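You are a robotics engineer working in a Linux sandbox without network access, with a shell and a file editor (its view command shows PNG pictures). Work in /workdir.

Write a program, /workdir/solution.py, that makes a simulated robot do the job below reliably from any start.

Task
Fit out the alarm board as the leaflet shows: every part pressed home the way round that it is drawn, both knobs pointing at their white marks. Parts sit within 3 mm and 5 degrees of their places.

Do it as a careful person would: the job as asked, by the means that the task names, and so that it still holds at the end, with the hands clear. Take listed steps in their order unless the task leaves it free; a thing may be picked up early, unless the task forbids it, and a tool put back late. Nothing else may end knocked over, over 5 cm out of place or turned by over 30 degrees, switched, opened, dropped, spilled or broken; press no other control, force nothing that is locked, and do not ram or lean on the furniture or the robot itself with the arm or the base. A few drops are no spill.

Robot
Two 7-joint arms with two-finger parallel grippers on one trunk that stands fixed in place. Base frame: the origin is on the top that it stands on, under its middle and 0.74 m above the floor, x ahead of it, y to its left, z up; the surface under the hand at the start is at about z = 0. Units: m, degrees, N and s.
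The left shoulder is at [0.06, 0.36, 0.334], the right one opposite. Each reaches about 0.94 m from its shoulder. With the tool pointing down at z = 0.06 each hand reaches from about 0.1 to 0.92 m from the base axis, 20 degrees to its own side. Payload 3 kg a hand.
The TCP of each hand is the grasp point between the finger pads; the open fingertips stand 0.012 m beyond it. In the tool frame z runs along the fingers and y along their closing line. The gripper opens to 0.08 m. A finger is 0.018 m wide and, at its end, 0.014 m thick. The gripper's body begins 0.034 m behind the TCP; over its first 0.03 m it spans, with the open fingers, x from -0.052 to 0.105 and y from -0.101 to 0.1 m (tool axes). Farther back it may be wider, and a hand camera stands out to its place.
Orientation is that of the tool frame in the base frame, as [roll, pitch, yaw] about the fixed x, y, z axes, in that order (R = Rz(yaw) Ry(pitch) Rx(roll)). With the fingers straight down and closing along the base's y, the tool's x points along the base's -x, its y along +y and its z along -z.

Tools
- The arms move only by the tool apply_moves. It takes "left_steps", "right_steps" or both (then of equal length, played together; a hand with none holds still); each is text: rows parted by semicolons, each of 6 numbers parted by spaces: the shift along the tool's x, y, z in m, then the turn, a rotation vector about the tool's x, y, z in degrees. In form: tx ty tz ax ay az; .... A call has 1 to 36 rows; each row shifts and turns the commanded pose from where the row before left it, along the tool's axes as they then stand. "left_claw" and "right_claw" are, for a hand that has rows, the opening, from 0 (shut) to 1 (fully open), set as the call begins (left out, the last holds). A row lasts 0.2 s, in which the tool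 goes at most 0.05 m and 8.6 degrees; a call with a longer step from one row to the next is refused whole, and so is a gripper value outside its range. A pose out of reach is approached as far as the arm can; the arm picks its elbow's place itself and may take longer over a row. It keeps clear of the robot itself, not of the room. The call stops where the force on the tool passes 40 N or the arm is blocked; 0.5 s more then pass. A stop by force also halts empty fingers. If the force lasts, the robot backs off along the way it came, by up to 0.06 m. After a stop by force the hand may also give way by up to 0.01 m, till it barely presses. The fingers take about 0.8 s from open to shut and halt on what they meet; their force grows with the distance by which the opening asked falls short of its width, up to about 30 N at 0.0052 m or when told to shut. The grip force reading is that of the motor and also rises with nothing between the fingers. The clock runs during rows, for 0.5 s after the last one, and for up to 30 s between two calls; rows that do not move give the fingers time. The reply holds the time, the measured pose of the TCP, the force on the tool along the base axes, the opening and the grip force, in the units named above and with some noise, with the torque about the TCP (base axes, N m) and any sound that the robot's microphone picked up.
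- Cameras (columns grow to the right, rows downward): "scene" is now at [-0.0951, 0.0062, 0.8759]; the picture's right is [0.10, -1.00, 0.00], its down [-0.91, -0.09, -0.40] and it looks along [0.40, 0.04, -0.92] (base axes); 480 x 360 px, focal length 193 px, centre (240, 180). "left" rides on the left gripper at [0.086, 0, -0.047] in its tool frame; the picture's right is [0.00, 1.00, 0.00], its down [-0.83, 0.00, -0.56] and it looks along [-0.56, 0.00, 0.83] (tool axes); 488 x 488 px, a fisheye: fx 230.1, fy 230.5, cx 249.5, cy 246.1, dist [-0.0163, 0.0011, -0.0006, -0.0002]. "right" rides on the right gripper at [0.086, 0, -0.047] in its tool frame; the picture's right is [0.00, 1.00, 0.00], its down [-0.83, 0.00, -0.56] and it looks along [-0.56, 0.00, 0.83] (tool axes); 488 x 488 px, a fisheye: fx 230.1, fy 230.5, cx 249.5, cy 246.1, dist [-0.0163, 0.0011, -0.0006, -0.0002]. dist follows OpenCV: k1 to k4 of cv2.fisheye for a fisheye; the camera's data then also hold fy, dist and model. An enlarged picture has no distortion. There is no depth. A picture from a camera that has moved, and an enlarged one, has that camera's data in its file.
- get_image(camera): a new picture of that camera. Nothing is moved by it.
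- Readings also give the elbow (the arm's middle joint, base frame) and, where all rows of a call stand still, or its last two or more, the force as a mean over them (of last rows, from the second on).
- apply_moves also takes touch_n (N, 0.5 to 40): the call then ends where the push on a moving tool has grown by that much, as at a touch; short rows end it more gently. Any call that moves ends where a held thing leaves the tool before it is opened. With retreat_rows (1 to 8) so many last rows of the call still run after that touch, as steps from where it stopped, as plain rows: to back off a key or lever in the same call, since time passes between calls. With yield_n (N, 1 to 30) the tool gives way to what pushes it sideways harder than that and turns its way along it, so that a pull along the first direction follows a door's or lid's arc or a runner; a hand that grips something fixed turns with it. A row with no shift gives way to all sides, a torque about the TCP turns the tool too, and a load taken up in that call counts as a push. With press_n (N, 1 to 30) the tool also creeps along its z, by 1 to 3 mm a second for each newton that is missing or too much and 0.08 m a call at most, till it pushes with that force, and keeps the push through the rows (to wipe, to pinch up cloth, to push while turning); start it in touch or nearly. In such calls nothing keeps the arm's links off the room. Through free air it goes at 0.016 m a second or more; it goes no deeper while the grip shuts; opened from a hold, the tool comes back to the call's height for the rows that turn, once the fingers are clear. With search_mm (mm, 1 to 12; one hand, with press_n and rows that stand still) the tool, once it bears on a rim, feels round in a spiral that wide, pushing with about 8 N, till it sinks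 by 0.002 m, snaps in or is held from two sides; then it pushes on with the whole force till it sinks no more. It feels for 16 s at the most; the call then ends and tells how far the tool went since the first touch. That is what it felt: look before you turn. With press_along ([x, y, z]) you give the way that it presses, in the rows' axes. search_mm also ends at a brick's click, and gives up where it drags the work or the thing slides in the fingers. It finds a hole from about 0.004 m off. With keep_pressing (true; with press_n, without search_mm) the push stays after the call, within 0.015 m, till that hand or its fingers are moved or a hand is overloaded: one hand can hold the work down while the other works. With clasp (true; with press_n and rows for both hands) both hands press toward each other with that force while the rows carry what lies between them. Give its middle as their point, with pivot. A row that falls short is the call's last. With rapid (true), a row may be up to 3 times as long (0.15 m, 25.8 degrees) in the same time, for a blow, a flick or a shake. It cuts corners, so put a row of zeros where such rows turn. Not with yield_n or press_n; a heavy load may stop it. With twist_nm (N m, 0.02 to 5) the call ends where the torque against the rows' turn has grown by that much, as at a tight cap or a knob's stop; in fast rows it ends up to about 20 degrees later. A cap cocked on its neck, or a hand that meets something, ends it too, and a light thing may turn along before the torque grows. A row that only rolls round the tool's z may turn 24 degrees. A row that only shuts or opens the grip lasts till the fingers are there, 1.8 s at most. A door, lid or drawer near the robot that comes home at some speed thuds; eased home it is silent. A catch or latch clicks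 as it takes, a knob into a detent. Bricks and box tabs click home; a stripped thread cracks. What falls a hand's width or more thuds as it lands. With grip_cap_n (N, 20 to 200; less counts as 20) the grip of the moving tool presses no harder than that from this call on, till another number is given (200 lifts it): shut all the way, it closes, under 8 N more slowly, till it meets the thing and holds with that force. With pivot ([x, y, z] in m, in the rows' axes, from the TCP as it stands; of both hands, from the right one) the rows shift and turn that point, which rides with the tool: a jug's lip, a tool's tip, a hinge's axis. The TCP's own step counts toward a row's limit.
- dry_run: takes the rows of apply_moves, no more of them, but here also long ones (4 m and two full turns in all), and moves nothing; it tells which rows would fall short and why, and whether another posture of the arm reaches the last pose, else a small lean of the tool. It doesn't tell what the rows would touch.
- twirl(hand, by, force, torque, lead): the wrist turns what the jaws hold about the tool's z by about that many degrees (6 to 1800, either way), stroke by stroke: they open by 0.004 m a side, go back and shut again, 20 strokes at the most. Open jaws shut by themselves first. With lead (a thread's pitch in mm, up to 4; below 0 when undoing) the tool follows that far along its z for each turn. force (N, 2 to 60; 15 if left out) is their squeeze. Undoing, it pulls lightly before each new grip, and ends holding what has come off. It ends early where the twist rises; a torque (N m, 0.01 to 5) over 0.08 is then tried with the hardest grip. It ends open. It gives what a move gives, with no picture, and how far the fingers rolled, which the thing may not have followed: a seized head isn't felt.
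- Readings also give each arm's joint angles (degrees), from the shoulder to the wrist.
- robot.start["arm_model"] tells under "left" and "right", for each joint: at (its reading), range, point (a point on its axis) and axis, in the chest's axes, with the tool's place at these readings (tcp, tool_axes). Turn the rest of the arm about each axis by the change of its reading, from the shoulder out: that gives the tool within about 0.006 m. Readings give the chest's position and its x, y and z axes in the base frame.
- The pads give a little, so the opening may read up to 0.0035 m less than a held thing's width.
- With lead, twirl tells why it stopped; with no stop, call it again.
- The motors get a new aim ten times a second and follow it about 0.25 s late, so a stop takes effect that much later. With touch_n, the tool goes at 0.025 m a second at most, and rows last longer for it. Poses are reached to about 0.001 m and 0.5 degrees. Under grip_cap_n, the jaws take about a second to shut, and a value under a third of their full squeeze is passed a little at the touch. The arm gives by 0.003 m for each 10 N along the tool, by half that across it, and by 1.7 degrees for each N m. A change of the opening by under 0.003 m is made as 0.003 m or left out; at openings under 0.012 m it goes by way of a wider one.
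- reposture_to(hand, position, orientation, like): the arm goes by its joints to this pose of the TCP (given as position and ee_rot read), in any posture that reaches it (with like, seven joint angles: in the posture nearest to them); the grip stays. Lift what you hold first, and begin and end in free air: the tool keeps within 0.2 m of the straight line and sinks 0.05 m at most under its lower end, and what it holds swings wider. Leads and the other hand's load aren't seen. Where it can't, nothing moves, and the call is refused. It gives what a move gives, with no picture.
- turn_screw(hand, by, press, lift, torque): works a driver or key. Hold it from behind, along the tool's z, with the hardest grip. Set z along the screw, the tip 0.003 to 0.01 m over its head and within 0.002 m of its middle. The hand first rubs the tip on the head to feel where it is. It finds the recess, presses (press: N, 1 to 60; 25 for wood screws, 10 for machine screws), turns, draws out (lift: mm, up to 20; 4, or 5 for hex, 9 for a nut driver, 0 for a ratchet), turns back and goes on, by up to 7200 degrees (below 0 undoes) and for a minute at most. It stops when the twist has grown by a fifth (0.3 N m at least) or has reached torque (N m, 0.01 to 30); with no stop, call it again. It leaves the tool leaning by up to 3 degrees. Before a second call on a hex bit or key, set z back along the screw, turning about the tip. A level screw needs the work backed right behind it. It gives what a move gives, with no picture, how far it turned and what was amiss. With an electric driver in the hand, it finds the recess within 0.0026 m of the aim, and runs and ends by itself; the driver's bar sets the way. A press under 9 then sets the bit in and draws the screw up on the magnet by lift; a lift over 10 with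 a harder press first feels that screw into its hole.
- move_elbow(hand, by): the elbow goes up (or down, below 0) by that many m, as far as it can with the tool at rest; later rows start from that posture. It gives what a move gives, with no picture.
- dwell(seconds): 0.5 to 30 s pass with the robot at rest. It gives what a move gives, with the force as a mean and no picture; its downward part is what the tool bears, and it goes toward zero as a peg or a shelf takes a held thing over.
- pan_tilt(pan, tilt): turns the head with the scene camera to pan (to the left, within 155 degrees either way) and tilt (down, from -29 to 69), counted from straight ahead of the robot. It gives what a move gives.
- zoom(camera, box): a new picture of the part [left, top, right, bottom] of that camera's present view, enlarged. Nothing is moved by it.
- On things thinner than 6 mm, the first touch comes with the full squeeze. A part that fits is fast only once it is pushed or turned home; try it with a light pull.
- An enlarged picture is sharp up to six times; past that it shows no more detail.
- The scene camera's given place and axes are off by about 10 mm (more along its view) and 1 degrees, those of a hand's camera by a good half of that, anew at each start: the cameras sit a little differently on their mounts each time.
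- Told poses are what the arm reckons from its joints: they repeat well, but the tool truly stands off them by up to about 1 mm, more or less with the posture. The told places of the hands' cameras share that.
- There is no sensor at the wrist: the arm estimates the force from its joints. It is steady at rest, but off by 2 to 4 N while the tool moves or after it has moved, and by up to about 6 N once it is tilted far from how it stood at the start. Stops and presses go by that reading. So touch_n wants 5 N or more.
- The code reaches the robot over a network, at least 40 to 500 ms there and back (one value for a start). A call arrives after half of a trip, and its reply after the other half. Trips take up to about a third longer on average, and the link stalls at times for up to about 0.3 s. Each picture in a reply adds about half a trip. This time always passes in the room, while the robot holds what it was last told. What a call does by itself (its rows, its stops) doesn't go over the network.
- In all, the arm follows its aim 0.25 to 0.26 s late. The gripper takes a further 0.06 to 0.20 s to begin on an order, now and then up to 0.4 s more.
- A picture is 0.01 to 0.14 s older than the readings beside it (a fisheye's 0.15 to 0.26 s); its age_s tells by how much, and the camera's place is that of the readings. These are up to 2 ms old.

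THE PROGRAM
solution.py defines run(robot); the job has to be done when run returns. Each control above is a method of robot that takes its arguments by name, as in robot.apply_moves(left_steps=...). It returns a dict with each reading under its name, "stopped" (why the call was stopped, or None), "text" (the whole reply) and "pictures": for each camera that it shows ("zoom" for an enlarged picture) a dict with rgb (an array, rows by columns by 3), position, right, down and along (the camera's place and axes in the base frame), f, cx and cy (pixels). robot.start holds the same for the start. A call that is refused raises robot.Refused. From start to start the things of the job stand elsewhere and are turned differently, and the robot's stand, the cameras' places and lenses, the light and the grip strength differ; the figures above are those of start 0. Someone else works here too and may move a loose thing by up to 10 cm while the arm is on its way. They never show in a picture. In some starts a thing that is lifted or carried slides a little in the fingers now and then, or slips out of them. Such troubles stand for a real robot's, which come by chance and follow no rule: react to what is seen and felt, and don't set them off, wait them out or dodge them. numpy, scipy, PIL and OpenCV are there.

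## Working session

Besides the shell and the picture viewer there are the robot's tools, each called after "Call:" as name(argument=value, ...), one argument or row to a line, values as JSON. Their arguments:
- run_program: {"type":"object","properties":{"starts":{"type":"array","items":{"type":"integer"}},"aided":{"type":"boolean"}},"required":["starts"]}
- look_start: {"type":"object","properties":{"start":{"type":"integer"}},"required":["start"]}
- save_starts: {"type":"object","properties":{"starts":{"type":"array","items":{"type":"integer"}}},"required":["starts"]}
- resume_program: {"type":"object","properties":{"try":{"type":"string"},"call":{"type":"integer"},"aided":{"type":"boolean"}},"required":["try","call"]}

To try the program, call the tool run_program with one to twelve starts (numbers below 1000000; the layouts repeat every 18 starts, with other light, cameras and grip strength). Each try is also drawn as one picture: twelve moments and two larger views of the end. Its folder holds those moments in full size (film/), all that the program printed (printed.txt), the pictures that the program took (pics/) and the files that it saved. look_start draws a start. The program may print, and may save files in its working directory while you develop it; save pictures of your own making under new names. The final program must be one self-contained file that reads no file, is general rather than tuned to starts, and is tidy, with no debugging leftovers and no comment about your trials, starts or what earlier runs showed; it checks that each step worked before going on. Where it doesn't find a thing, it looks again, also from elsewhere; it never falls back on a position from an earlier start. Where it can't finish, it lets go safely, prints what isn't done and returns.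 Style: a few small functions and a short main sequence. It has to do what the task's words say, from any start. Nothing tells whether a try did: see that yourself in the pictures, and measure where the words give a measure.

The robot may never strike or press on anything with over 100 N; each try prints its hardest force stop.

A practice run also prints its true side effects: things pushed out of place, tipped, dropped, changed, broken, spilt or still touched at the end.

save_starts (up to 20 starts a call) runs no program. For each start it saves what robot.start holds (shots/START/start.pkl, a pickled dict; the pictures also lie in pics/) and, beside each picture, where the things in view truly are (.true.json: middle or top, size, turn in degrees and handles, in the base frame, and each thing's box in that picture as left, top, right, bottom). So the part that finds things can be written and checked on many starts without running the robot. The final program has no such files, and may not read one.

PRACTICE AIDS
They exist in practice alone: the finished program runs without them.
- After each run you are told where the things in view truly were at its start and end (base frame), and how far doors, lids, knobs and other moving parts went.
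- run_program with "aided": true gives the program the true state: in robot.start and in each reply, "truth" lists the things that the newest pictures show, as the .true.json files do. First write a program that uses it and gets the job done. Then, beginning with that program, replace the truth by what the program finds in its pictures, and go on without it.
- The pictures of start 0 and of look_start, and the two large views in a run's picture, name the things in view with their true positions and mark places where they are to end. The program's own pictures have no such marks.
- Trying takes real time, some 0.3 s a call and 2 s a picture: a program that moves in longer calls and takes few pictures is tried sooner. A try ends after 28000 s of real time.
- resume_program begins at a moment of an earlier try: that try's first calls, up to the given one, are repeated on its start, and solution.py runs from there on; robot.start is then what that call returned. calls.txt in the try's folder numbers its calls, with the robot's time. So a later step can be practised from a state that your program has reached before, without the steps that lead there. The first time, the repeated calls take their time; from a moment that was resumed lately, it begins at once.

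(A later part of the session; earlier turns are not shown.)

Call:
run_program(
  starts=[100,101,102,103,104,105,106,107,108,109,110,111],
)

```text
start 100: the program ran to its end; ended at 2662 s after 1345 calls; force stops 0; side effects: none; picture: runs/027_start100/film.png
truly, at the start (base frame, m): alarm board middle [0.278, -0.013, 0.016], turned -118.0 degrees; memory chip middle [0.299, 0.327, 0.011], turned 47.0 degrees; controller module middle [0.326, 0.188, 0.014], turned -90.0 degrees; blue relay middle [0.361, 0.298, 0.014], turned 119.0 degrees; round siren middle [0.336, -0.193, 0.017], turned 44.0 degrees; display module middle [0.396, 0.21, 0.014], turned -90.0 degrees; motion sensor middle [0.416, -0.256, 0.019], turned -97.0 degrees; smoke sensor middle [0.425, -0.305, 0.018], turned -90.0 degrees; green terminal block middle [0.329, -0.287, 0.013], turned 91.0 degrees; pointer knob middle [0.25, 0.26, 0.013], turned 127.0 degrees; pointer knob middle [0.256, 0.186, 0.013], turned -90.0 degrees; green key top middle [0.277, -0.267, 0.011], turned 91.0 degrees; alarm leaflet middle [0.622, 0.047, 0.133], turned -87.0 degrees; grey parts tray middle [0.355, -0.28, 0.007], turned -90.0 degrees; beige parts tray middle [0.326, 0.24, 0.007], turned -90.0 degrees; orange t-shirt middle [0.375, 0.516, 0.007], its own corners (two of the hem, then the upper outer ends) [[0.237, 0.384, 0.011], [0.512, 0.383, 0.011], [0.422, 0.492, 0.005], [0.328, 0.494, 0.005]], the middle of its top edge [0.375, 0.405, 0.006], 44% lying open
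truly, at the end (base frame, m): alarm board middle [0.274, -0.014, 0.016], turned -118.0 degrees; memory chip middle [0.278, 0.059, 0.021], turned -152.0 degrees; controller module middle [0.491, -0.5, 0.008], turned 168.0 degrees; blue relay middle [0.256, -0.042, 0.027], turned -118.0 degrees; round siren middle [0.237, -0.078, 0.027], turned 62.0 degrees; display module middle [0.337, 0.011, 0.023], turned -118.0 degrees; motion sensor middle [0.303, -0.057, 0.029], turned -118.0 degrees; smoke sensor middle [0.279, -0.101, 0.027], turned -118.0 degrees; green terminal block middle [0.192, -0.068, 0.027], turned -118.0 degrees; pointer knob middle [0.252, 0.043, 0.029], turned -121.0 degrees; pointer knob middle [0.27, 0.077, 0.029], turned -119.0 degrees; red key top middle [0.236, 0.013, 0.025], turned 62.0 degrees; yellow key top middle [0.222, -0.013, 0.025], turned -28.0 degrees; green key top middle [0.208, -0.039, 0.025], turned 152.0 degrees
Trying again: the right arm was stopped on its way
Trying again: no hand gets at the memory chip
Trying again: no hand gets at the memory chip
Trying again: no hand gets at the memory chip
Trying again: no hand gets at the memory chip
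Trying again: no hand gets at the memory chip
Trying again: no hand gets at the memory chip
Trying again: no hand gets at the memory chip
Trying again: no hand gets at the memory chip
Trying again: no hand gets at the memory chip
Not done: memory chip, controller

start 101: the program ran to its end; ended at 1296 s after 886 calls; force stops 2, the hardest at 40 N; side effects: none; picture: runs/027_start101/film.png
truly, at the start (base frame, m): alarm board middle [0.315, -0.07, 0.016], turned -90.0 degrees; memory chip middle [0.402, 0.261, 0.011], turned 13.0 degrees; controller module middle [0.41, 0.308, 0.008], turned 179.0 degrees; blue relay middle [0.31, 0.314, 0.009], turned -1.0 degrees; round siren middle [0.355, -0.216, 0.017], turned 180.0 degrees; display module middle [0.427, 0.193, 0.013], turned 165.0 degrees; motion sensor middle [0.434, -0.175, 0.013], turned -164.0 degrees; smoke sensor middle [0.316, -0.314, 0.017], turned -133.0 degrees; green terminal block middle [0.377, -0.32, 0.013], turned 28.0 degrees; pointer knob middle [0.231, 0.104, 0.013], turned 141.0 degrees; red key top middle [0.258, -0.344, 0.011], turned -66.0 degrees; yellow key top middle [0.283, -0.402, 0.011], turned -52.0 degrees; green key top middle [0.285, -0.255, 0.011], turned -90.0 degrees; alarm leaflet middle [0.624, -0.114, 0.133], turned -88.0 degrees; grey parts tray middle [0.355, -0.31, 0.007], turned -90.0 degrees; beige parts tray middle [0.334, 0.179, 0.007], turned -89.0 degrees
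truly, at the end (base frame, m): alarm board middle [0.309, -0.073, 0.016], turned -89.0 degrees; memory chip middle [0.307, -0.061, 0.021], turned -89.0 degrees; controller module middle [0.306, -0.005, 0.023], turned -90.0 degrees; blue relay middle [0.307, -0.106, 0.027], turned -90.0 degrees; round siren middle [0.308, -0.147, 0.027], turned -180.0 degrees; display module middle [0.352, -0.02, 0.023], turned -89.0 degrees; motion sensor middle [0.355, -0.096, 0.029], turned -89.0 degrees; smoke sensor middle [0.356, -0.146, 0.027], turned -89.0 degrees; green terminal block middle [0.264, -0.16, 0.027], turned -89.0 degrees; pointer knob middle [0.262, -0.034, 0.029], turned -89.0 degrees; pointer knob middle [0.262, 0.004, 0.029], turned -90.0 degrees; red key top middle [0.263, -0.068, 0.025], turned -89.0 degrees; yellow key top middle [0.263, -0.098, 0.025], turned 1.0 degrees; green key top middle [0.264, -0.128, 0.025], turned -89.0 degrees
Trying again: the red key is not where it was
All parts are home.

start 102: the program ran to its end; ended at 1161 s after 782 calls; force stops 2, the hardest at 40 N; side effects: none; picture: runs/027_start102/film.png
truly, at the start (base frame, m): alarm board middle [0.26, 0.02, 0.016], turned -10.0 degrees; controller module middle [0.407, 0.234, 0.014], turned -72.0 degrees; blue relay middle [0.469, 0.293, 0.014], turned 177.0 degrees; round siren middle [0.371, -0.207, 0.017], turned -126.0 degrees; display module middle [0.411, 0.326, 0.014], turned -65.0 degrees; motion sensor middle [0.309, -0.162, 0.019], turned -3.0 degrees; smoke sensor middle [0.331, -0.086, 0.01], turned -1.0 degrees; green terminal block middle [0.355, -0.255, 0.018], turned -90.0 degrees; alarm leaflet middle [0.607, 0.04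, 0.133], turned -88.0 degrees; beige parts tray middle [0.355, 0.29, 0.007], turned -90.0 degrees; grey parts tray middle [0.355, -0.23, 0.007], turned -90.0 degrees
truly, at the end (base frame, m): alarm board middle [0.258, 0.019, 0.016], turned -10.0 degrees; memory chip middle [0.246, 0.019, 0.022], turned -10.0 degrees; controller module middle [0.191, 0.029, 0.023], turned -10.0 degrees; blue relay middle [0.291, 0.011, 0.027], turned 170.0 degrees; round siren middle [0.331, 0.004, 0.027], turned -100.0 degrees; display module middle [0.215, 0.071, 0.023], turned -10.0 degrees; motion sensor middle [0.29, 0.06, 0.029], turned -9.0 degrees; smoke sensor middle [0.34, 0.051, 0.027], turned -10.0 degrees; green terminal block middle [0.335, -0.042, 0.027], turned -10.0 degrees; pointer knob middle [0.211, -0.019, 0.029], turned -11.0 degrees; pointer knob middle [0.174, -0.013, 0.029], turned -9.0 degrees; red key top middle [0.244, -0.025, 0.025], turned 170.0 degrees; yellow key top middle [0.274, -0.031, 0.025], turned -11.0 degrees; green key top middle [0.303, -0.036, 0.025], turned -100.0 degrees
All parts are home.

start 103: the program ran to its end; ended at 1216 s after 786 calls; force stops 5, the hardest at 40 N; side effects: none; picture: runs/027_start103/film.png
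truly, at the start (base frame, m): alarm board middle [0.387, 0.042, 0.016], turned 89.0 degrees; memory chip middle [0.46, 0.303, 0.011], turned 60.0 degrees; controller module middle [0.293, 0.218, 0.013], turned -123.0 degrees; blue relay middle [0.386, 0.321, 0.014], turned 156.0 degrees; round siren middle [0.396, -0.099, 0.012], turned 83.0 degrees; display module middle [0.425, 0.21, 0.014], turned -143.0 degrees; motion sensor middle [0.369, -0.224, 0.019], turned 80.0 degrees; smoke sensor middle [0.381, -0.158, 0.017], turned 38.0 degrees; green terminal block middle [0.301, -0.215, 0.013], turned 155.0 degrees; pointer knob middle [0.248, 0.326, 0.013], turned -30.0 degrees; pointer knob middle [0.24, 0.274, 0.013], turned -50.0 degrees; yellow key top middle [0.285, -0.285, 0.011], turned -90.0 degrees; alarm leaflet middle [0.615, 0.039, 0.133], turned -93.0 degrees; beige parts tray middle [0.355, 0.29, 0.007], turned -90.0 degrees; grey parts tray middle [0.355, -0.23, 0.007], turned -90.0 degrees; orange t-shirt middle [0.375, 0.566, 0.007], its own corners (two of the hem, then the upper outer ends) [[0.237, 0.434, 0.011], [0.512, 0.433, 0.011], [0.422, 0.542, 0.005], [0.328, 0.544, 0.005]], the middle of its top edge [0.375, 0.455, 0.006], 44% lying open
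truly, at the end (base frame, m): alarm board middle [0.383, 0.036, 0.016], turned 89.0 degrees; memory chip middle [0.385, 0.024, 0.021], turned 89.0 degrees; controller module middle [0.384, -0.032, 0.023], turned 89.0 degrees; blue relay middle [0.386, 0.068, 0.027], turned 89.0 degrees; round siren middle [0.386, 0.11, 0.027], turned 90.0 degrees; display module middle [0.339, -0.015, 0.023], turned 89.0 degrees; motion sensor middle [0.337, 0.06, 0.029], turned 88.0 degrees; smoke sensor middle [0.338, 0.11, 0.027], turned 89.0 degrees; green terminal block middle [0.43, 0.121, 0.027], turned 89.0 degrees; pointer knob middle [0.428, -0.043, 0.029], turned 90.0 degrees; pointer knob middle [0.429, -0.005, 0.029], turned 89.0 degrees; red key top middle [0.429, 0.029, 0.025], turned -91.0 degrees; yellow key top middle [0.429, 0.059, 0.025], turned -91.0 degrees; green key top middle [0.43, 0.089, 0.025], turned 89.0 degrees
Trying again: the fingers missed it
All parts are home.

start 104: the program ran to its end; ended at 1518 s after 786 calls; force stops 2, the hardest at 40 N; side effects: none; picture: runs/027_start104/film.png
truly, at the start (base frame, m): alarm board middle [0.264, -0.059, 0.016], turned 6.0 degrees; memory chip middle [0.305, 0.131, 0.011], turned -69.0 degrees; controller module middle [0.399, 0.235, 0.014], turned -87.0 degrees; blue relay middle [0.315, 0.274, 0.014], turned -4.0 degrees; round siren middle [0.336, -0.315, 0.017], turned -173.0 degrees; display module middle [0.403, 0.088, 0.014], turned 69.0 degrees; motion sensor middle [0.404, -0.302, 0.019], turned -67.0 degrees; smoke sensor middle [0.425, -0.355, 0.018], turned -90.0 degrees; green terminal block middle [0.355, -0.355, 0.018], turned -90.0 degrees; green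 key top middle [0.285, -0.275, 0.011], turned -90.0 degrees; alarm leaflet middle [0.618, -0.024, 0.133], turned -91.0 degrees; grey parts tray middle [0.355, -0.33, 0.007], turned -90.0 degrees; beige parts tray middle [0.341, 0.177, 0.007], turned -96.0 degrees
truly, at the end (base frame, m): alarm board middle [0.263, -0.056, 0.016], turned 7.0 degrees; memory chip middle [0.251, -0.059, 0.021], turned 7.0 degrees; controller module middle [0.196, -0.066, 0.023], turned 7.0 degrees; blue relay middle [0.296, -0.054, 0.027], turned 6.0 degrees; round siren middle [0.337, -0.049, 0.027], turned -84.0 degrees; display module middle [0.206, -0.018, 0.023], turned 6.0 degrees; motion sensor middle [0.281, -0.007, 0.029], turned 7.0 degrees; smoke sensor middle [0.331, -0.002, 0.027], turned 7.0 degrees; green terminal block middle [0.354, -0.092, 0.027], turned 6.0 degrees; pointer knob middle [0.191, -0.111, 0.029], turned 5.0 degrees; pointer knob middle [0.229, -0.106, 0.029], turned 8.0 degrees; red key top middle [0.262, -0.102, 0.025], turned 97.0 degrees; yellow key top middle [0.292, -0.099, 0.025], turned 97.0 degrees; green key top middle [0.322, -0.095, 0.025], turned 7.0 degrees
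All parts are home.

start 105: the program ran to its end; ended at 1258 s after 865 calls; force stops 2, the hardest at 40 N; side effects: none; picture: runs/027_start105/film.png
truly, at the start (base frame, m): alarm board middle [0.252, -0.004, 0.016], turned -12.0 degrees; memory chip middle [0.249, 0.226, 0.011], turned -120.0 degrees; controller module middle [0.275, 0.327, 0.013], turned 161.0 degrees; blue relay middle [0.406, 0.263, 0.014], turned -7.0 degrees; round siren middle [0.354, -0.14, 0.012], turned -37.0 degrees; display module middle [0.359, 0.212, 0.014], turned -93.0 degrees; motion sensor middle [0.257, -0.139, 0.014], turned -170.0 degrees; smoke sensor middle [0.32, -0.271, 0.017], turned -54.0 degrees; green terminal block middle [0.318, -0.184, 0.014], turned -105.0 degrees; red key top middle [0.231, -0.195, 0.011], turned -7.0 degrees; yellow key top middle [0.234, -0.258, 0.011], turned 92.0 degrees; green key top middle [0.207, -0.347, 0.011], turned 100.0 degrees; alarm leaflet middle [0.562, -0.01, 0.133], turned -86.0 degrees; grey parts tray middle [0.305, -0.28, 0.007], turned -90.0 degrees; beige parts tray middle [0.291, 0.245, 0.007], turned -93.0 degrees; orange t-shirt middle [0.324, 0.517, 0.007], its own corners (two of the hem, then the upper outer ends) [[0.187, 0.384, 0.011], [0.462, 0.384, 0.011], [0.372, 0.492, 0.005], [0.277, 0.494, 0.005]], the middle of its top edge [0.325, 0.405, 0.006], 44% lying open
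truly, at the end (base frame, m): alarm board middle [0.247, -0.007, 0.016], turned -12.0 degrees; memory chip middle [0.235, -0.006, 0.021], turned -12.0 degrees; controller module middle [0.181, 0.005, 0.023], turned -12.0 degrees; blue relay middle [0.279, -0.015, 0.027], turned 168.0 degrees; round siren middle [0.319, -0.024, 0.027], turned -101.0 degrees; display module middle [0.205, 0.047, 0.023], turned -12.0 degrees; motion sensor middle [0.28, 0.033, 0.029], turned -12.0 degrees; smoke sensor middle [0.329, 0.023, 0.027], turned -12.0 degrees; green terminal block middle [0.322, -0.069, 0.027], turned -12.0 degrees; pointer knob middle [0.162, -0.036, 0.029], turned -11.0 degrees; pointer knob middle [0.199, -0.044, 0.029], turned -10.0 degrees; red key top middle [0.232, -0.051, 0.025], turned 78.0 degrees; yellow key top middle [0.261, -0.057, 0.025], turned -102.0 degrees; green key top middle [0.291, -0.063, 0.025], turned -12.0 degrees
All parts are home.

start 106: the program ran to its end; ended at 1558 s after 949 calls; force stops 4, the hardest at 40 N; side effects: none; picture: runs/027_start106/film.png
truly, at the start (base frame, m): alarm board middle [0.352, 0.152, 0.016], turned -179.0 degrees; memory chip middle [0.467, 0.352, 0.011], turned -2.0 degrees; controller module middle [0.409, 0.313, 0.013], turned -163.0 degrees; blue relay middle [0.4, 0.481, 0.014], turned 150.0 degrees; round siren middle [0.353, -0.056, 0.017], turned 98.0 degrees; display module middle [0.42, 0.396, 0.014], turned -2.0 degrees; motion sensor middle [0.344, 0.017, 0.014], turned 159.0 degrees; smoke sensor middle [0.429, 0.008, 0.012], turned -56.0 degrees; green terminal block middle [0.35, -0.101, 0.013], turned -95.0 degrees; pointer knob middle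 [0.272, 0.485, 0.013], turned 138.0 degrees; pointer knob middle [0.257, 0.343, 0.013], turned 44.0 degrees; yellow key top middle [0.241, -0.226, 0.011], turned 149.0 degrees; alarm leaflet middle [0.596, 0.122, 0.133], turned -90.0 degrees; beige parts tray middle [0.355, 0.39, 0.007], turned -90.0 degrees; orange t-shirt middle [0.374, 0.667, 0.007], its own corners (two of the hem, then the upper outer ends) [[0.237, 0.534, 0.011], [0.512, 0.534, 0.011], [0.422, 0.642, 0.005], [0.327, 0.644, 0.005]], the middle of its top edge [0.375, 0.555, 0.006], 44% lying open; grey parts tray middle [0.355, -0.13, 0.007], turned -90.0 degrees
truly, at the end (base frame, m): alarm board middle [0.344, 0.151, 0.016], turned -179.0 degrees; memory chip middle [0.355, 0.153, 0.021], turned -180.0 degrees; controller module middle [0.411, 0.154, 0.023], turned -179.0 degrees; blue relay middle [0.31, 0.152, 0.027], turned -179.0 degrees; round siren middle [0.27, 0.152, 0.027], turned 1.0 degrees; display module middle [0.396, 0.108, 0.023], turned -179.0 degrees; motion sensor middle [0.32, 0.104, 0.029], turned -179.0 degrees; smoke sensor middle [0.27, 0.104, 0.027], turned -180.0 degrees; green terminal block middle [0.257, 0.195, 0.027], turned -179.0 degrees; pointer knob middle [0.383, 0.197, 0.029], turned -178.0 degrees; pointer knob middle [0.421, 0.198, 0.029], turned -179.0 degrees; red key top middle [0.349, 0.197, 0.025], turned -179.0 degrees; yellow key top middle [0.319, 0.196, 0.025], turned -89.0 degrees; green key top middle [0.289, 0.196, 0.025], turned 1.0 degrees
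Trying again: the right arm was stopped on its way
Trying again: it is not where it was
All parts are home.

start 107: the program ran to its end; ended at 1613 s after 936 calls; force stops 2, the hardest at 40 N; side effects: none; picture: runs/027_start107/film.png
truly, at the start (base frame, m): alarm board middle [0.329, -0.171, 0.016], turned -81.0 degrees; memory chip middle [0.471, 0.163, 0.011], turned 80.0 degrees; controller module middle [0.378, 0.125, 0.013], turned -92.0 degrees; blue relay middle [0.318, -0.002, 0.014], turned 151.0 degrees; round siren middle [0.334, -0.35, 0.017], turned -116.0 degrees; display module middle [0.433, 0.006, 0.014], turned 137.0 degrees; motion sensor middle [0.426, -0.337, 0.019], turned 0.0 degrees; smoke sensor middle [0.332, -0.403, 0.017], turned -63.0 degrees; green terminal block middle [0.406, -0.383, 0.013], turned 95.0 degrees; pointer knob middle [0.204, 0.075, 0.008], turned 82.0 degrees; pointer knob middle [0.283, 0.059, 0.013], turned 66.0 degrees; yellow key top middle [0.245, -0.511, 0.011], turned 68.0 degrees; alarm leaflet middle [0.617, -0.104, 0.133], turned -90.0 degrees; grey parts tray middle [0.355, -0.43, 0.007], turned -90.0 degrees; yellow duster middle [0.328, -0.693, 0.016], its own corners [[0.415, -0.651, 0.001], [0.434, -0.731, 0.013], [0.223, -0.704, 0.001], [0.283, -0.621, 0.002]], 30% lying open; beige parts tray middle [0.355, 0.09, 0.007], turned -90.0 degrees
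truly, at the end (base frame, m): alarm board middle [0.326, -0.161, 0.016], turned -80.0 degrees; memory chip middle [0.322, -0.15, 0.021], turned -80.0 degrees; controller module middle [0.312, -0.094, 0.023], turned -80.0 degrees; blue relay middle [0.329, -0.194, 0.027], turned -80.0 degrees; round siren middle [0.336, -0.235, 0.027], turned -81.0 degrees; display module middle [0.36, -0.102, 0.023], turned -80.0 degrees; motion sensor middle [0.375, -0.177, 0.029], turned -79.0 degrees; smoke sensor middle [0.383, -0.226, 0.027], turned -81.0 degrees; green terminal block middle [0.295, -0.254, 0.027], turned -80.0 degrees; pointer knob middle [0.273, -0.13, 0.029], turned -80.0 degrees; pointer knob middle [0.267, -0.092, 0.029], turned -82.0 degrees; red key top middle [0.279, -0.163, 0.025], turned 10.0 degrees; yellow key top middle [0.284, -0.193, 0.025], turned 10.0 degrees; green key top middle [0.289, -0.222, 0.025], turned -171.0 degrees
All parts are home.

start 108: the program ran to its end; ended at 1520 s after 998 calls; force stops 1, the hardest at 40 N; side effects: none; picture: runs/027_start108/film.png
truly, at the start (base frame, m): alarm board middle [0.271, 0.023, 0.016], turned 16.0 degrees; memory chip middle [0.337, 0.282, 0.011], turned 8.0 degrees; controller module middle [0.328, 0.233, 0.014], turned -90.0 degrees; blue relay middle [0.31, 0.364, 0.014], turned 30.0 degrees; round siren middle [0.325, -0.199, 0.017], turned -35.0 degrees; display module middle [0.398, 0.256, 0.014], turned -90.0 degrees; motion sensor middle [0.406, -0.139, 0.019], turned 168.0 degrees; smoke sensor middle [0.392, -0.21, 0.017], turned -82.0 degrees; green terminal block middle [0.42, -0.081, 0.008], turned 137.0 degrees; red key top middle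 [0.234, -0.319, 0.011], turned -30.0 degrees; yellow key top middle [0.246, -0.274, 0.011], turned -6.0 degrees; green key top middle [0.273, -0.307, 0.011], turned -105.0 degrees; alarm leaflet middle [0.607, 0.057, 0.133], turned -93.0 degrees; grey parts tray middle [0.349, -0.229, 0.007], turned -90.0 degrees; orange t-shirt middle [0.375, 0.566, 0.007], its own corners (two of the hem, then the upper outer ends) [[0.237, 0.434, 0.011], [0.512, 0.433, 0.011], [0.422, 0.542, 0.005], [0.328, 0.544, 0.005]], the middle of its top edge [0.375, 0.455, 0.006], 44% lying open; beige parts tray middle [0.328, 0.285, 0.007], turned -90.0 degrees
truly, at the end (base frame, m): alarm board middle [0.265, 0.021, 0.016], turned 17.0 degrees; memory chip middle [0.255, 0.015, 0.022], turned 17.0 degrees; controller module middle [0.201, -0.001, 0.023], turned 17.0 degrees; blue relay middle [0.297, 0.029, 0.027], turned -163.0 degrees; round siren middle [0.337, 0.041, 0.027], turned 15.0 degrees; display module middle [0.202, 0.047, 0.023], turned 17.0 degrees; motion sensor middle [0.275, 0.072, 0.029], turned 17.0 degrees; smoke sensor middle [0.322, 0.087, 0.027], turned 17.0 degrees; green terminal block middle [0.361, 0.002, 0.027], turned 18.0 degrees; pointer knob middle [0.241, -0.035, 0.029], turned 17.0 degrees; pointer knob middle [0.204, -0.046, 0.029], turned 16.0 degrees; red key top middle [0.273, -0.025, 0.025], turned -74.0 degrees; yellow key top middle [0.302, -0.016, 0.025], turned -163.0 degrees; green key top middle [0.331, -0.007, 0.025], turned 17.0 degrees
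Trying again: the right hand did not get through
Trying again: the right arm was stopped on its way
Trying again: the left arm was stopped on its way
All parts are home.

start 109: the program ran to its end; ended at 1856 s after 1216 calls; force stops 1, the hardest at 40 N; side effects: none; picture: runs/027_start109/film.png
truly, at the start (base frame, m): alarm board middle [0.312, 0.139, 0.016], turned 96.0 degrees; memory chip middle [0.29, 0.384, 0.011], turned 98.0 degrees; controller module middle [0.355, 0.338, 0.014], turned -90.0 degrees; blue relay middle [0.29, 0.446, 0.014], turned -145.0 degrees; round siren middle [0.309, -0.101, 0.017], turned -121.0 degrees; display module middle [0.425, 0.36, 0.014], turned -90.0 degrees; motion sensor middle [0.393, -0.034, 0.019], turned 14.0 degrees; smoke sensor middle [0.425, -0.155, 0.018], turned -90.0 degrees; green terminal block middle [0.394, -0.092, 0.013], turned 162.0 degrees; pointer knob middle [0.24, 0.486, 0.013], turned 114.0 degrees; pointer knob middle [0.267, 0.316, 0.013], turned -4.0 degrees; red key top middle [0.275, -0.063, 0.011], turned -162.0 degrees; alarm leaflet middle [0.623, 0.052, 0.133], turned -89.0 degrees; beige parts tray middle [0.355, 0.39, 0.007], turned -90.0 degrees; grey parts tray middle [0.355, -0.13, 0.007], turned -90.0 degrees; orange t-shirt middle [0.374, 0.667, 0.007], its own corners (two of the hem, then the upper outer ends) [[0.237, 0.534, 0.011], [0.512, 0.534, 0.011], [0.422, 0.642, 0.005], [0.327, 0.644, 0.005]], the middle of its top edge [0.375, 0.555, 0.006], 44% lying open
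truly, at the end (base frame, m): alarm board middle [0.306, 0.131, 0.016], turned 94.0 degrees; memory chip middle [0.309, 0.119, 0.022], turned 94.0 degrees; controller module middle [0.313, 0.064, 0.023], turned 95.0 degrees; blue relay middle [0.306, 0.164, 0.027], turned -86.0 degrees; round siren middle [0.302, 0.205, 0.027], turned -86.0 degrees; display module middle [0.266, 0.076, 0.023], turned 94.0 degrees; motion sensor middle [0.258, 0.152, 0.029], turned 94.0 degrees; smoke sensor middle [0.255, 0.201, 0.027], turned 94.0 degrees; green terminal block middle [0.345, 0.22, 0.027], turned 94.0 degrees; pointer knob middle [0.355, 0.095, 0.029], turned 95.0 degrees; pointer knob middle [0.358, 0.057, 0.029], turned 96.0 degrees; red key top middle [0.352, 0.129, 0.025], turned -86.0 degrees; yellow key top middle [0.35, 0.159, 0.025], turned 4.0 degrees; green key top middle [0.348, 0.188, 0.025], turned 94.0 degrees
Trying again: a part slipped out
Trying again: the right arm was stopped on its way
Trying again: the right arm was stopped on its way
Trying again: the left hand did not get through
Trying again: the left hand did not get through
Trying again: the left hand did not get through
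Trying again: the left hand did not get through
All parts are home.

start 110: the program ran to its end; ended at 1258 s after 841 calls; force stops 1, the hardest at 40 N; side effects: none; picture: runs/027_start110/film.png
truly, at the start (base frame, m): alarm board middle [0.335, -0.08, 0.016], turned -88.0 degrees; memory chip middle [0.297, 0.149, 0.011], turned -163.0 degrees; controller module middle [0.469, 0.269, 0.013], turned 146.0 degrees; blue relay middle [0.315, 0.07, 0.012], turned -15.0 degrees; round siren middle [0.321, -0.275, 0.017], turned -113.0 degrees; display module middle [0.425, 0.16, 0.014], turned -90.0 degrees; motion sensor middle [0.407, -0.275, 0.019], turned 0.0 degrees; smoke sensor middle [0.425, -0.355, 0.018], turned -90.0 degrees; green terminal block middle [0.407, -0.315, 0.013], turned -68.0 degrees; red key top middle [0.177, -0.338, 0.006], turned 76.0 degrees; yellow key top middle [0.252, -0.367, 0.011], turned -59.0 degrees; green key top middle [0.285, -0.275, 0.011], turned -90.0 degrees; alarm leaflet middle [0.62, -0.063, 0.133], turned -91.0 degrees; grey parts tray middle [0.355, -0.33, 0.007], turned -90.0 degrees; yellow duster middle [0.328, -0.593, 0.016], its own corners [[0.415, -0.551, 0.001], [0.434, -0.631, 0.013], [0.223, -0.604, 0.001], [0.283, -0.521, 0.002]], 30% lying open; beige parts tray middle [0.355, 0.19, 0.007], turned -90.0 degrees
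truly, at the end (base frame, m): alarm board middle [0.332, -0.08, 0.016], turned -88.0 degrees; memory chip middle [0.33, -0.068, 0.021], turned -88.0 degrees; controller module middle [0.328, -0.012, 0.023], turned -88.0 degrees; blue relay middle [0.332, -0.113, 0.027], turned -88.0 degrees; round siren middle [0.333, -0.154, 0.027], turned -177.0 degrees; display module middle [0.375, -0.026, 0.023], turned -88.0 degrees; motion sensor middle [0.379, -0.102, 0.029], turned -88.0 degrees; smoke sensor middle [0.381, -0.152, 0.027], turned -88.0 degrees; green terminal block middle [0.29, -0.167, 0.027], turned -88.0 degrees; pointer knob middle [0.285, -0.042, 0.029], turned -89.0 degrees; pointer knob middle [0.284, -0.004, 0.029], turned -88.0 degrees; red key top middle [0.286, -0.076, 0.025], turned 92.0 degrees; yellow key top middle [0.287, -0.106, 0.025], turned 2.0 degrees; green key top middle [0.289, -0.135, 0.025], turned -88.0 degrees
Trying again: the motion sensor is not where it was
All parts are home.

start 111: the program ran to its end; ended at 1352 s after 853 calls; force stops 3, the hardest at 40 N; side effects: none; picture: runs/027_start111/film.png
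truly, at the start (base frame, m): alarm board middle [0.334, 0.016, 0.016], turned -81.0 degrees; memory chip middle [0.294, 0.362, 0.011], turned -68.0 degrees; controller module middle [0.339, 0.28, 0.014], turned -126.0 degrees; blue relay middle [0.521, 0.293, 0.009], turned 137.0 degrees; round siren middle [0.357, -0.141, 0.017], turned 22.0 degrees; display module middle [0.428, 0.208, 0.014], turned -124.0 degrees; motion sensor middle [0.425, -0.175, 0.02], turned -90.0 degrees; smoke sensor middle [0.396, -0.226, 0.017], turned -95.0 degrees; green terminal block middle [0.327, -0.254, 0.013], turned 18.0 degrees; red key top middle [0.281, -0.27, 0.011], turned 162.0 degrees; green key top middle [0.285, -0.175, 0.011], turned -90.0 degrees; alarm leaflet middle [0.631, 0.002, 0.133], turned -90.0 degrees; grey parts tray middle [0.355, -0.23, 0.007], turned -90.0 degrees; beige parts tray middle [0.355, 0.29, 0.007], turned -90.0 degrees; orange t-shirt middle [0.375, 0.566, 0.007], its own corners (two of the hem, then the upper outer ends) [[0.237, 0.434, 0.011], [0.512, 0.433, 0.011], [0.422, 0.542, 0.005], [0.328, 0.544, 0.005]], the middle of its top edge [0.375, 0.455, 0.006], 44% lying open
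truly, at the end (base frame, m): alarm board middle [0.33, 0.016, 0.016], turned -82.0 degrees; memory chip middle [0.326, 0.028, 0.021], turned -82.0 degrees; controller module middle [0.318, 0.083, 0.023], turned -82.0 degrees; blue relay middle [0.333, -0.017, 0.027], turned -82.0 degrees; round siren middle [0.339, -0.058, 0.027], turned 98.0 degrees; display module middle [0.366, 0.074, 0.023], turned -82.0 degrees; motion sensor middle [0.379, -0.001, 0.029], turned -82.0 degrees; smoke sensor middle [0.386, -0.051, 0.027], turned -82.0 degrees; green terminal block middle [0.297, -0.076, 0.027], turned -82.0 degrees; pointer knob middle [0.279, 0.049, 0.029], turned -81.0 degrees; pointer knob middle [0.273, 0.087, 0.029], turned -83.0 degrees; red key top middle [0.284, 0.015, 0.025], turned -172.0 degrees; yellow key top middle [0.288, -0.014, 0.025], turned 98.0 degrees; green key top middle [0.292, -0.044, 0.025], turned -81.0 degrees
Trying again: the right arm was stopped on its way
All parts are home.
```

```bash
cd /workdir; ls runs/027_start100 runs/027_start100/film; ls runs/027_start100/pics | wc -l; head -c 1500 runs/027_start100/calls.txt; echo; for d in runs/027_start1*; do echo $d; grep -n -i "stop\|refus\|block" $d/calls.txt | cut -c1-260 | grep -v "touch" | head -8; done
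```

```text
runs/027_start100:
calls.txt
film
film.png
pics
printed.txt
solution.py

runs/027_start100/film:
00_0s.png
01_45s.png
02_91s.png
03_216s.png
04_374s.png
05_628s.png
06_863s.png
07_1065s.png
08_1312s.png
09_1791s.png
10_2202s.png
11_2662s.png
670
1 1.4 s apply_moves
2 3.8 s reposture_to
3 5.5 s reposture_to
4 7.2 s apply_moves
5 9.0 s reposture_to
6 10.7 s reposture_to
7 12.2 s pan_tilt
8 12.7 s get_image
9 13.3 s zoom
10 14.0 s zoom
11 19.3 s reposture_to
12 21.8 s reposture_to
13 23.8 s reposture_to
14 25.2 s dwell
15 25.7 s zoom
16 29.1 s reposture_to
17 30.6 s dwell
18 31.0 s zoom
19 35.0 s reposture_to
20 37.4 s reposture_to
21 39.7 s reposture_to
22 41.1 s dwell
23 41.6 s zoom
24 45.1 s reposture_to
25 46.6 s dwell
26 47.0 s zoom
27 51.0 s reposture_to
28 53.3 s reposture_to
29 55.6 s reposture_to
30 57.0 s dwell
31 57.5 s zoom
32 61.2 s reposture_to
33 63.0 s reposture_to
34 64.7 s reposture_to
35 66.5 s reposture_to
36 68.5 s reposture_to
37 70.2 s reposture_to
38 72.1 s reposture_to
39 73.5 s dwell
40 74.0 s zoom
41 77.5 s reposture_to
42 79.6 s reposture_to
43 81.0 s dwell
44 81.4 s zoom
45 85.4 s reposture_to
46 87.6 s reposture_to
47 89.8 s reposture_to
48 91.2 s dwell
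49 91.7 s zoom
50 95.3 s reposture_to
51 96.7 s dwell
52 97.1 s zoom
53 101.2 s reposture_to
54 103.6 s reposture_to
55 106.0 s reposture_to
56 107.5 s dwell
57 107.9 s zoom
58 111.5 s reposture_to
59 113.3 s reposture_to
60 115.1 s reposture_to
61 116.9 s reposture_to
62 117.3 s zoom
63 118.9 s zoom
64 119.5 s zoom
65 122.6 s zoom
66 123.3 s zoom
67 123.9 s zoom
68 124.6 s zoom
69 125.2 s zoom
70 125.9 s zoom
71 126.6 s zoom
72 127.2 s zoom
73 151.5 s reposture_to
74 153.1 s reposture_to
75 155.5 s reposture_to
76 157.0 s reposture_to
77 15
runs/027_start100
runs/027_start101
runs/027_start102
runs/027_start103
runs/027_start104
runs/027_start105
runs/027_start106
runs/027_start107
runs/027_start108
runs/027_start109
runs/027_start110
runs/027_start111
```

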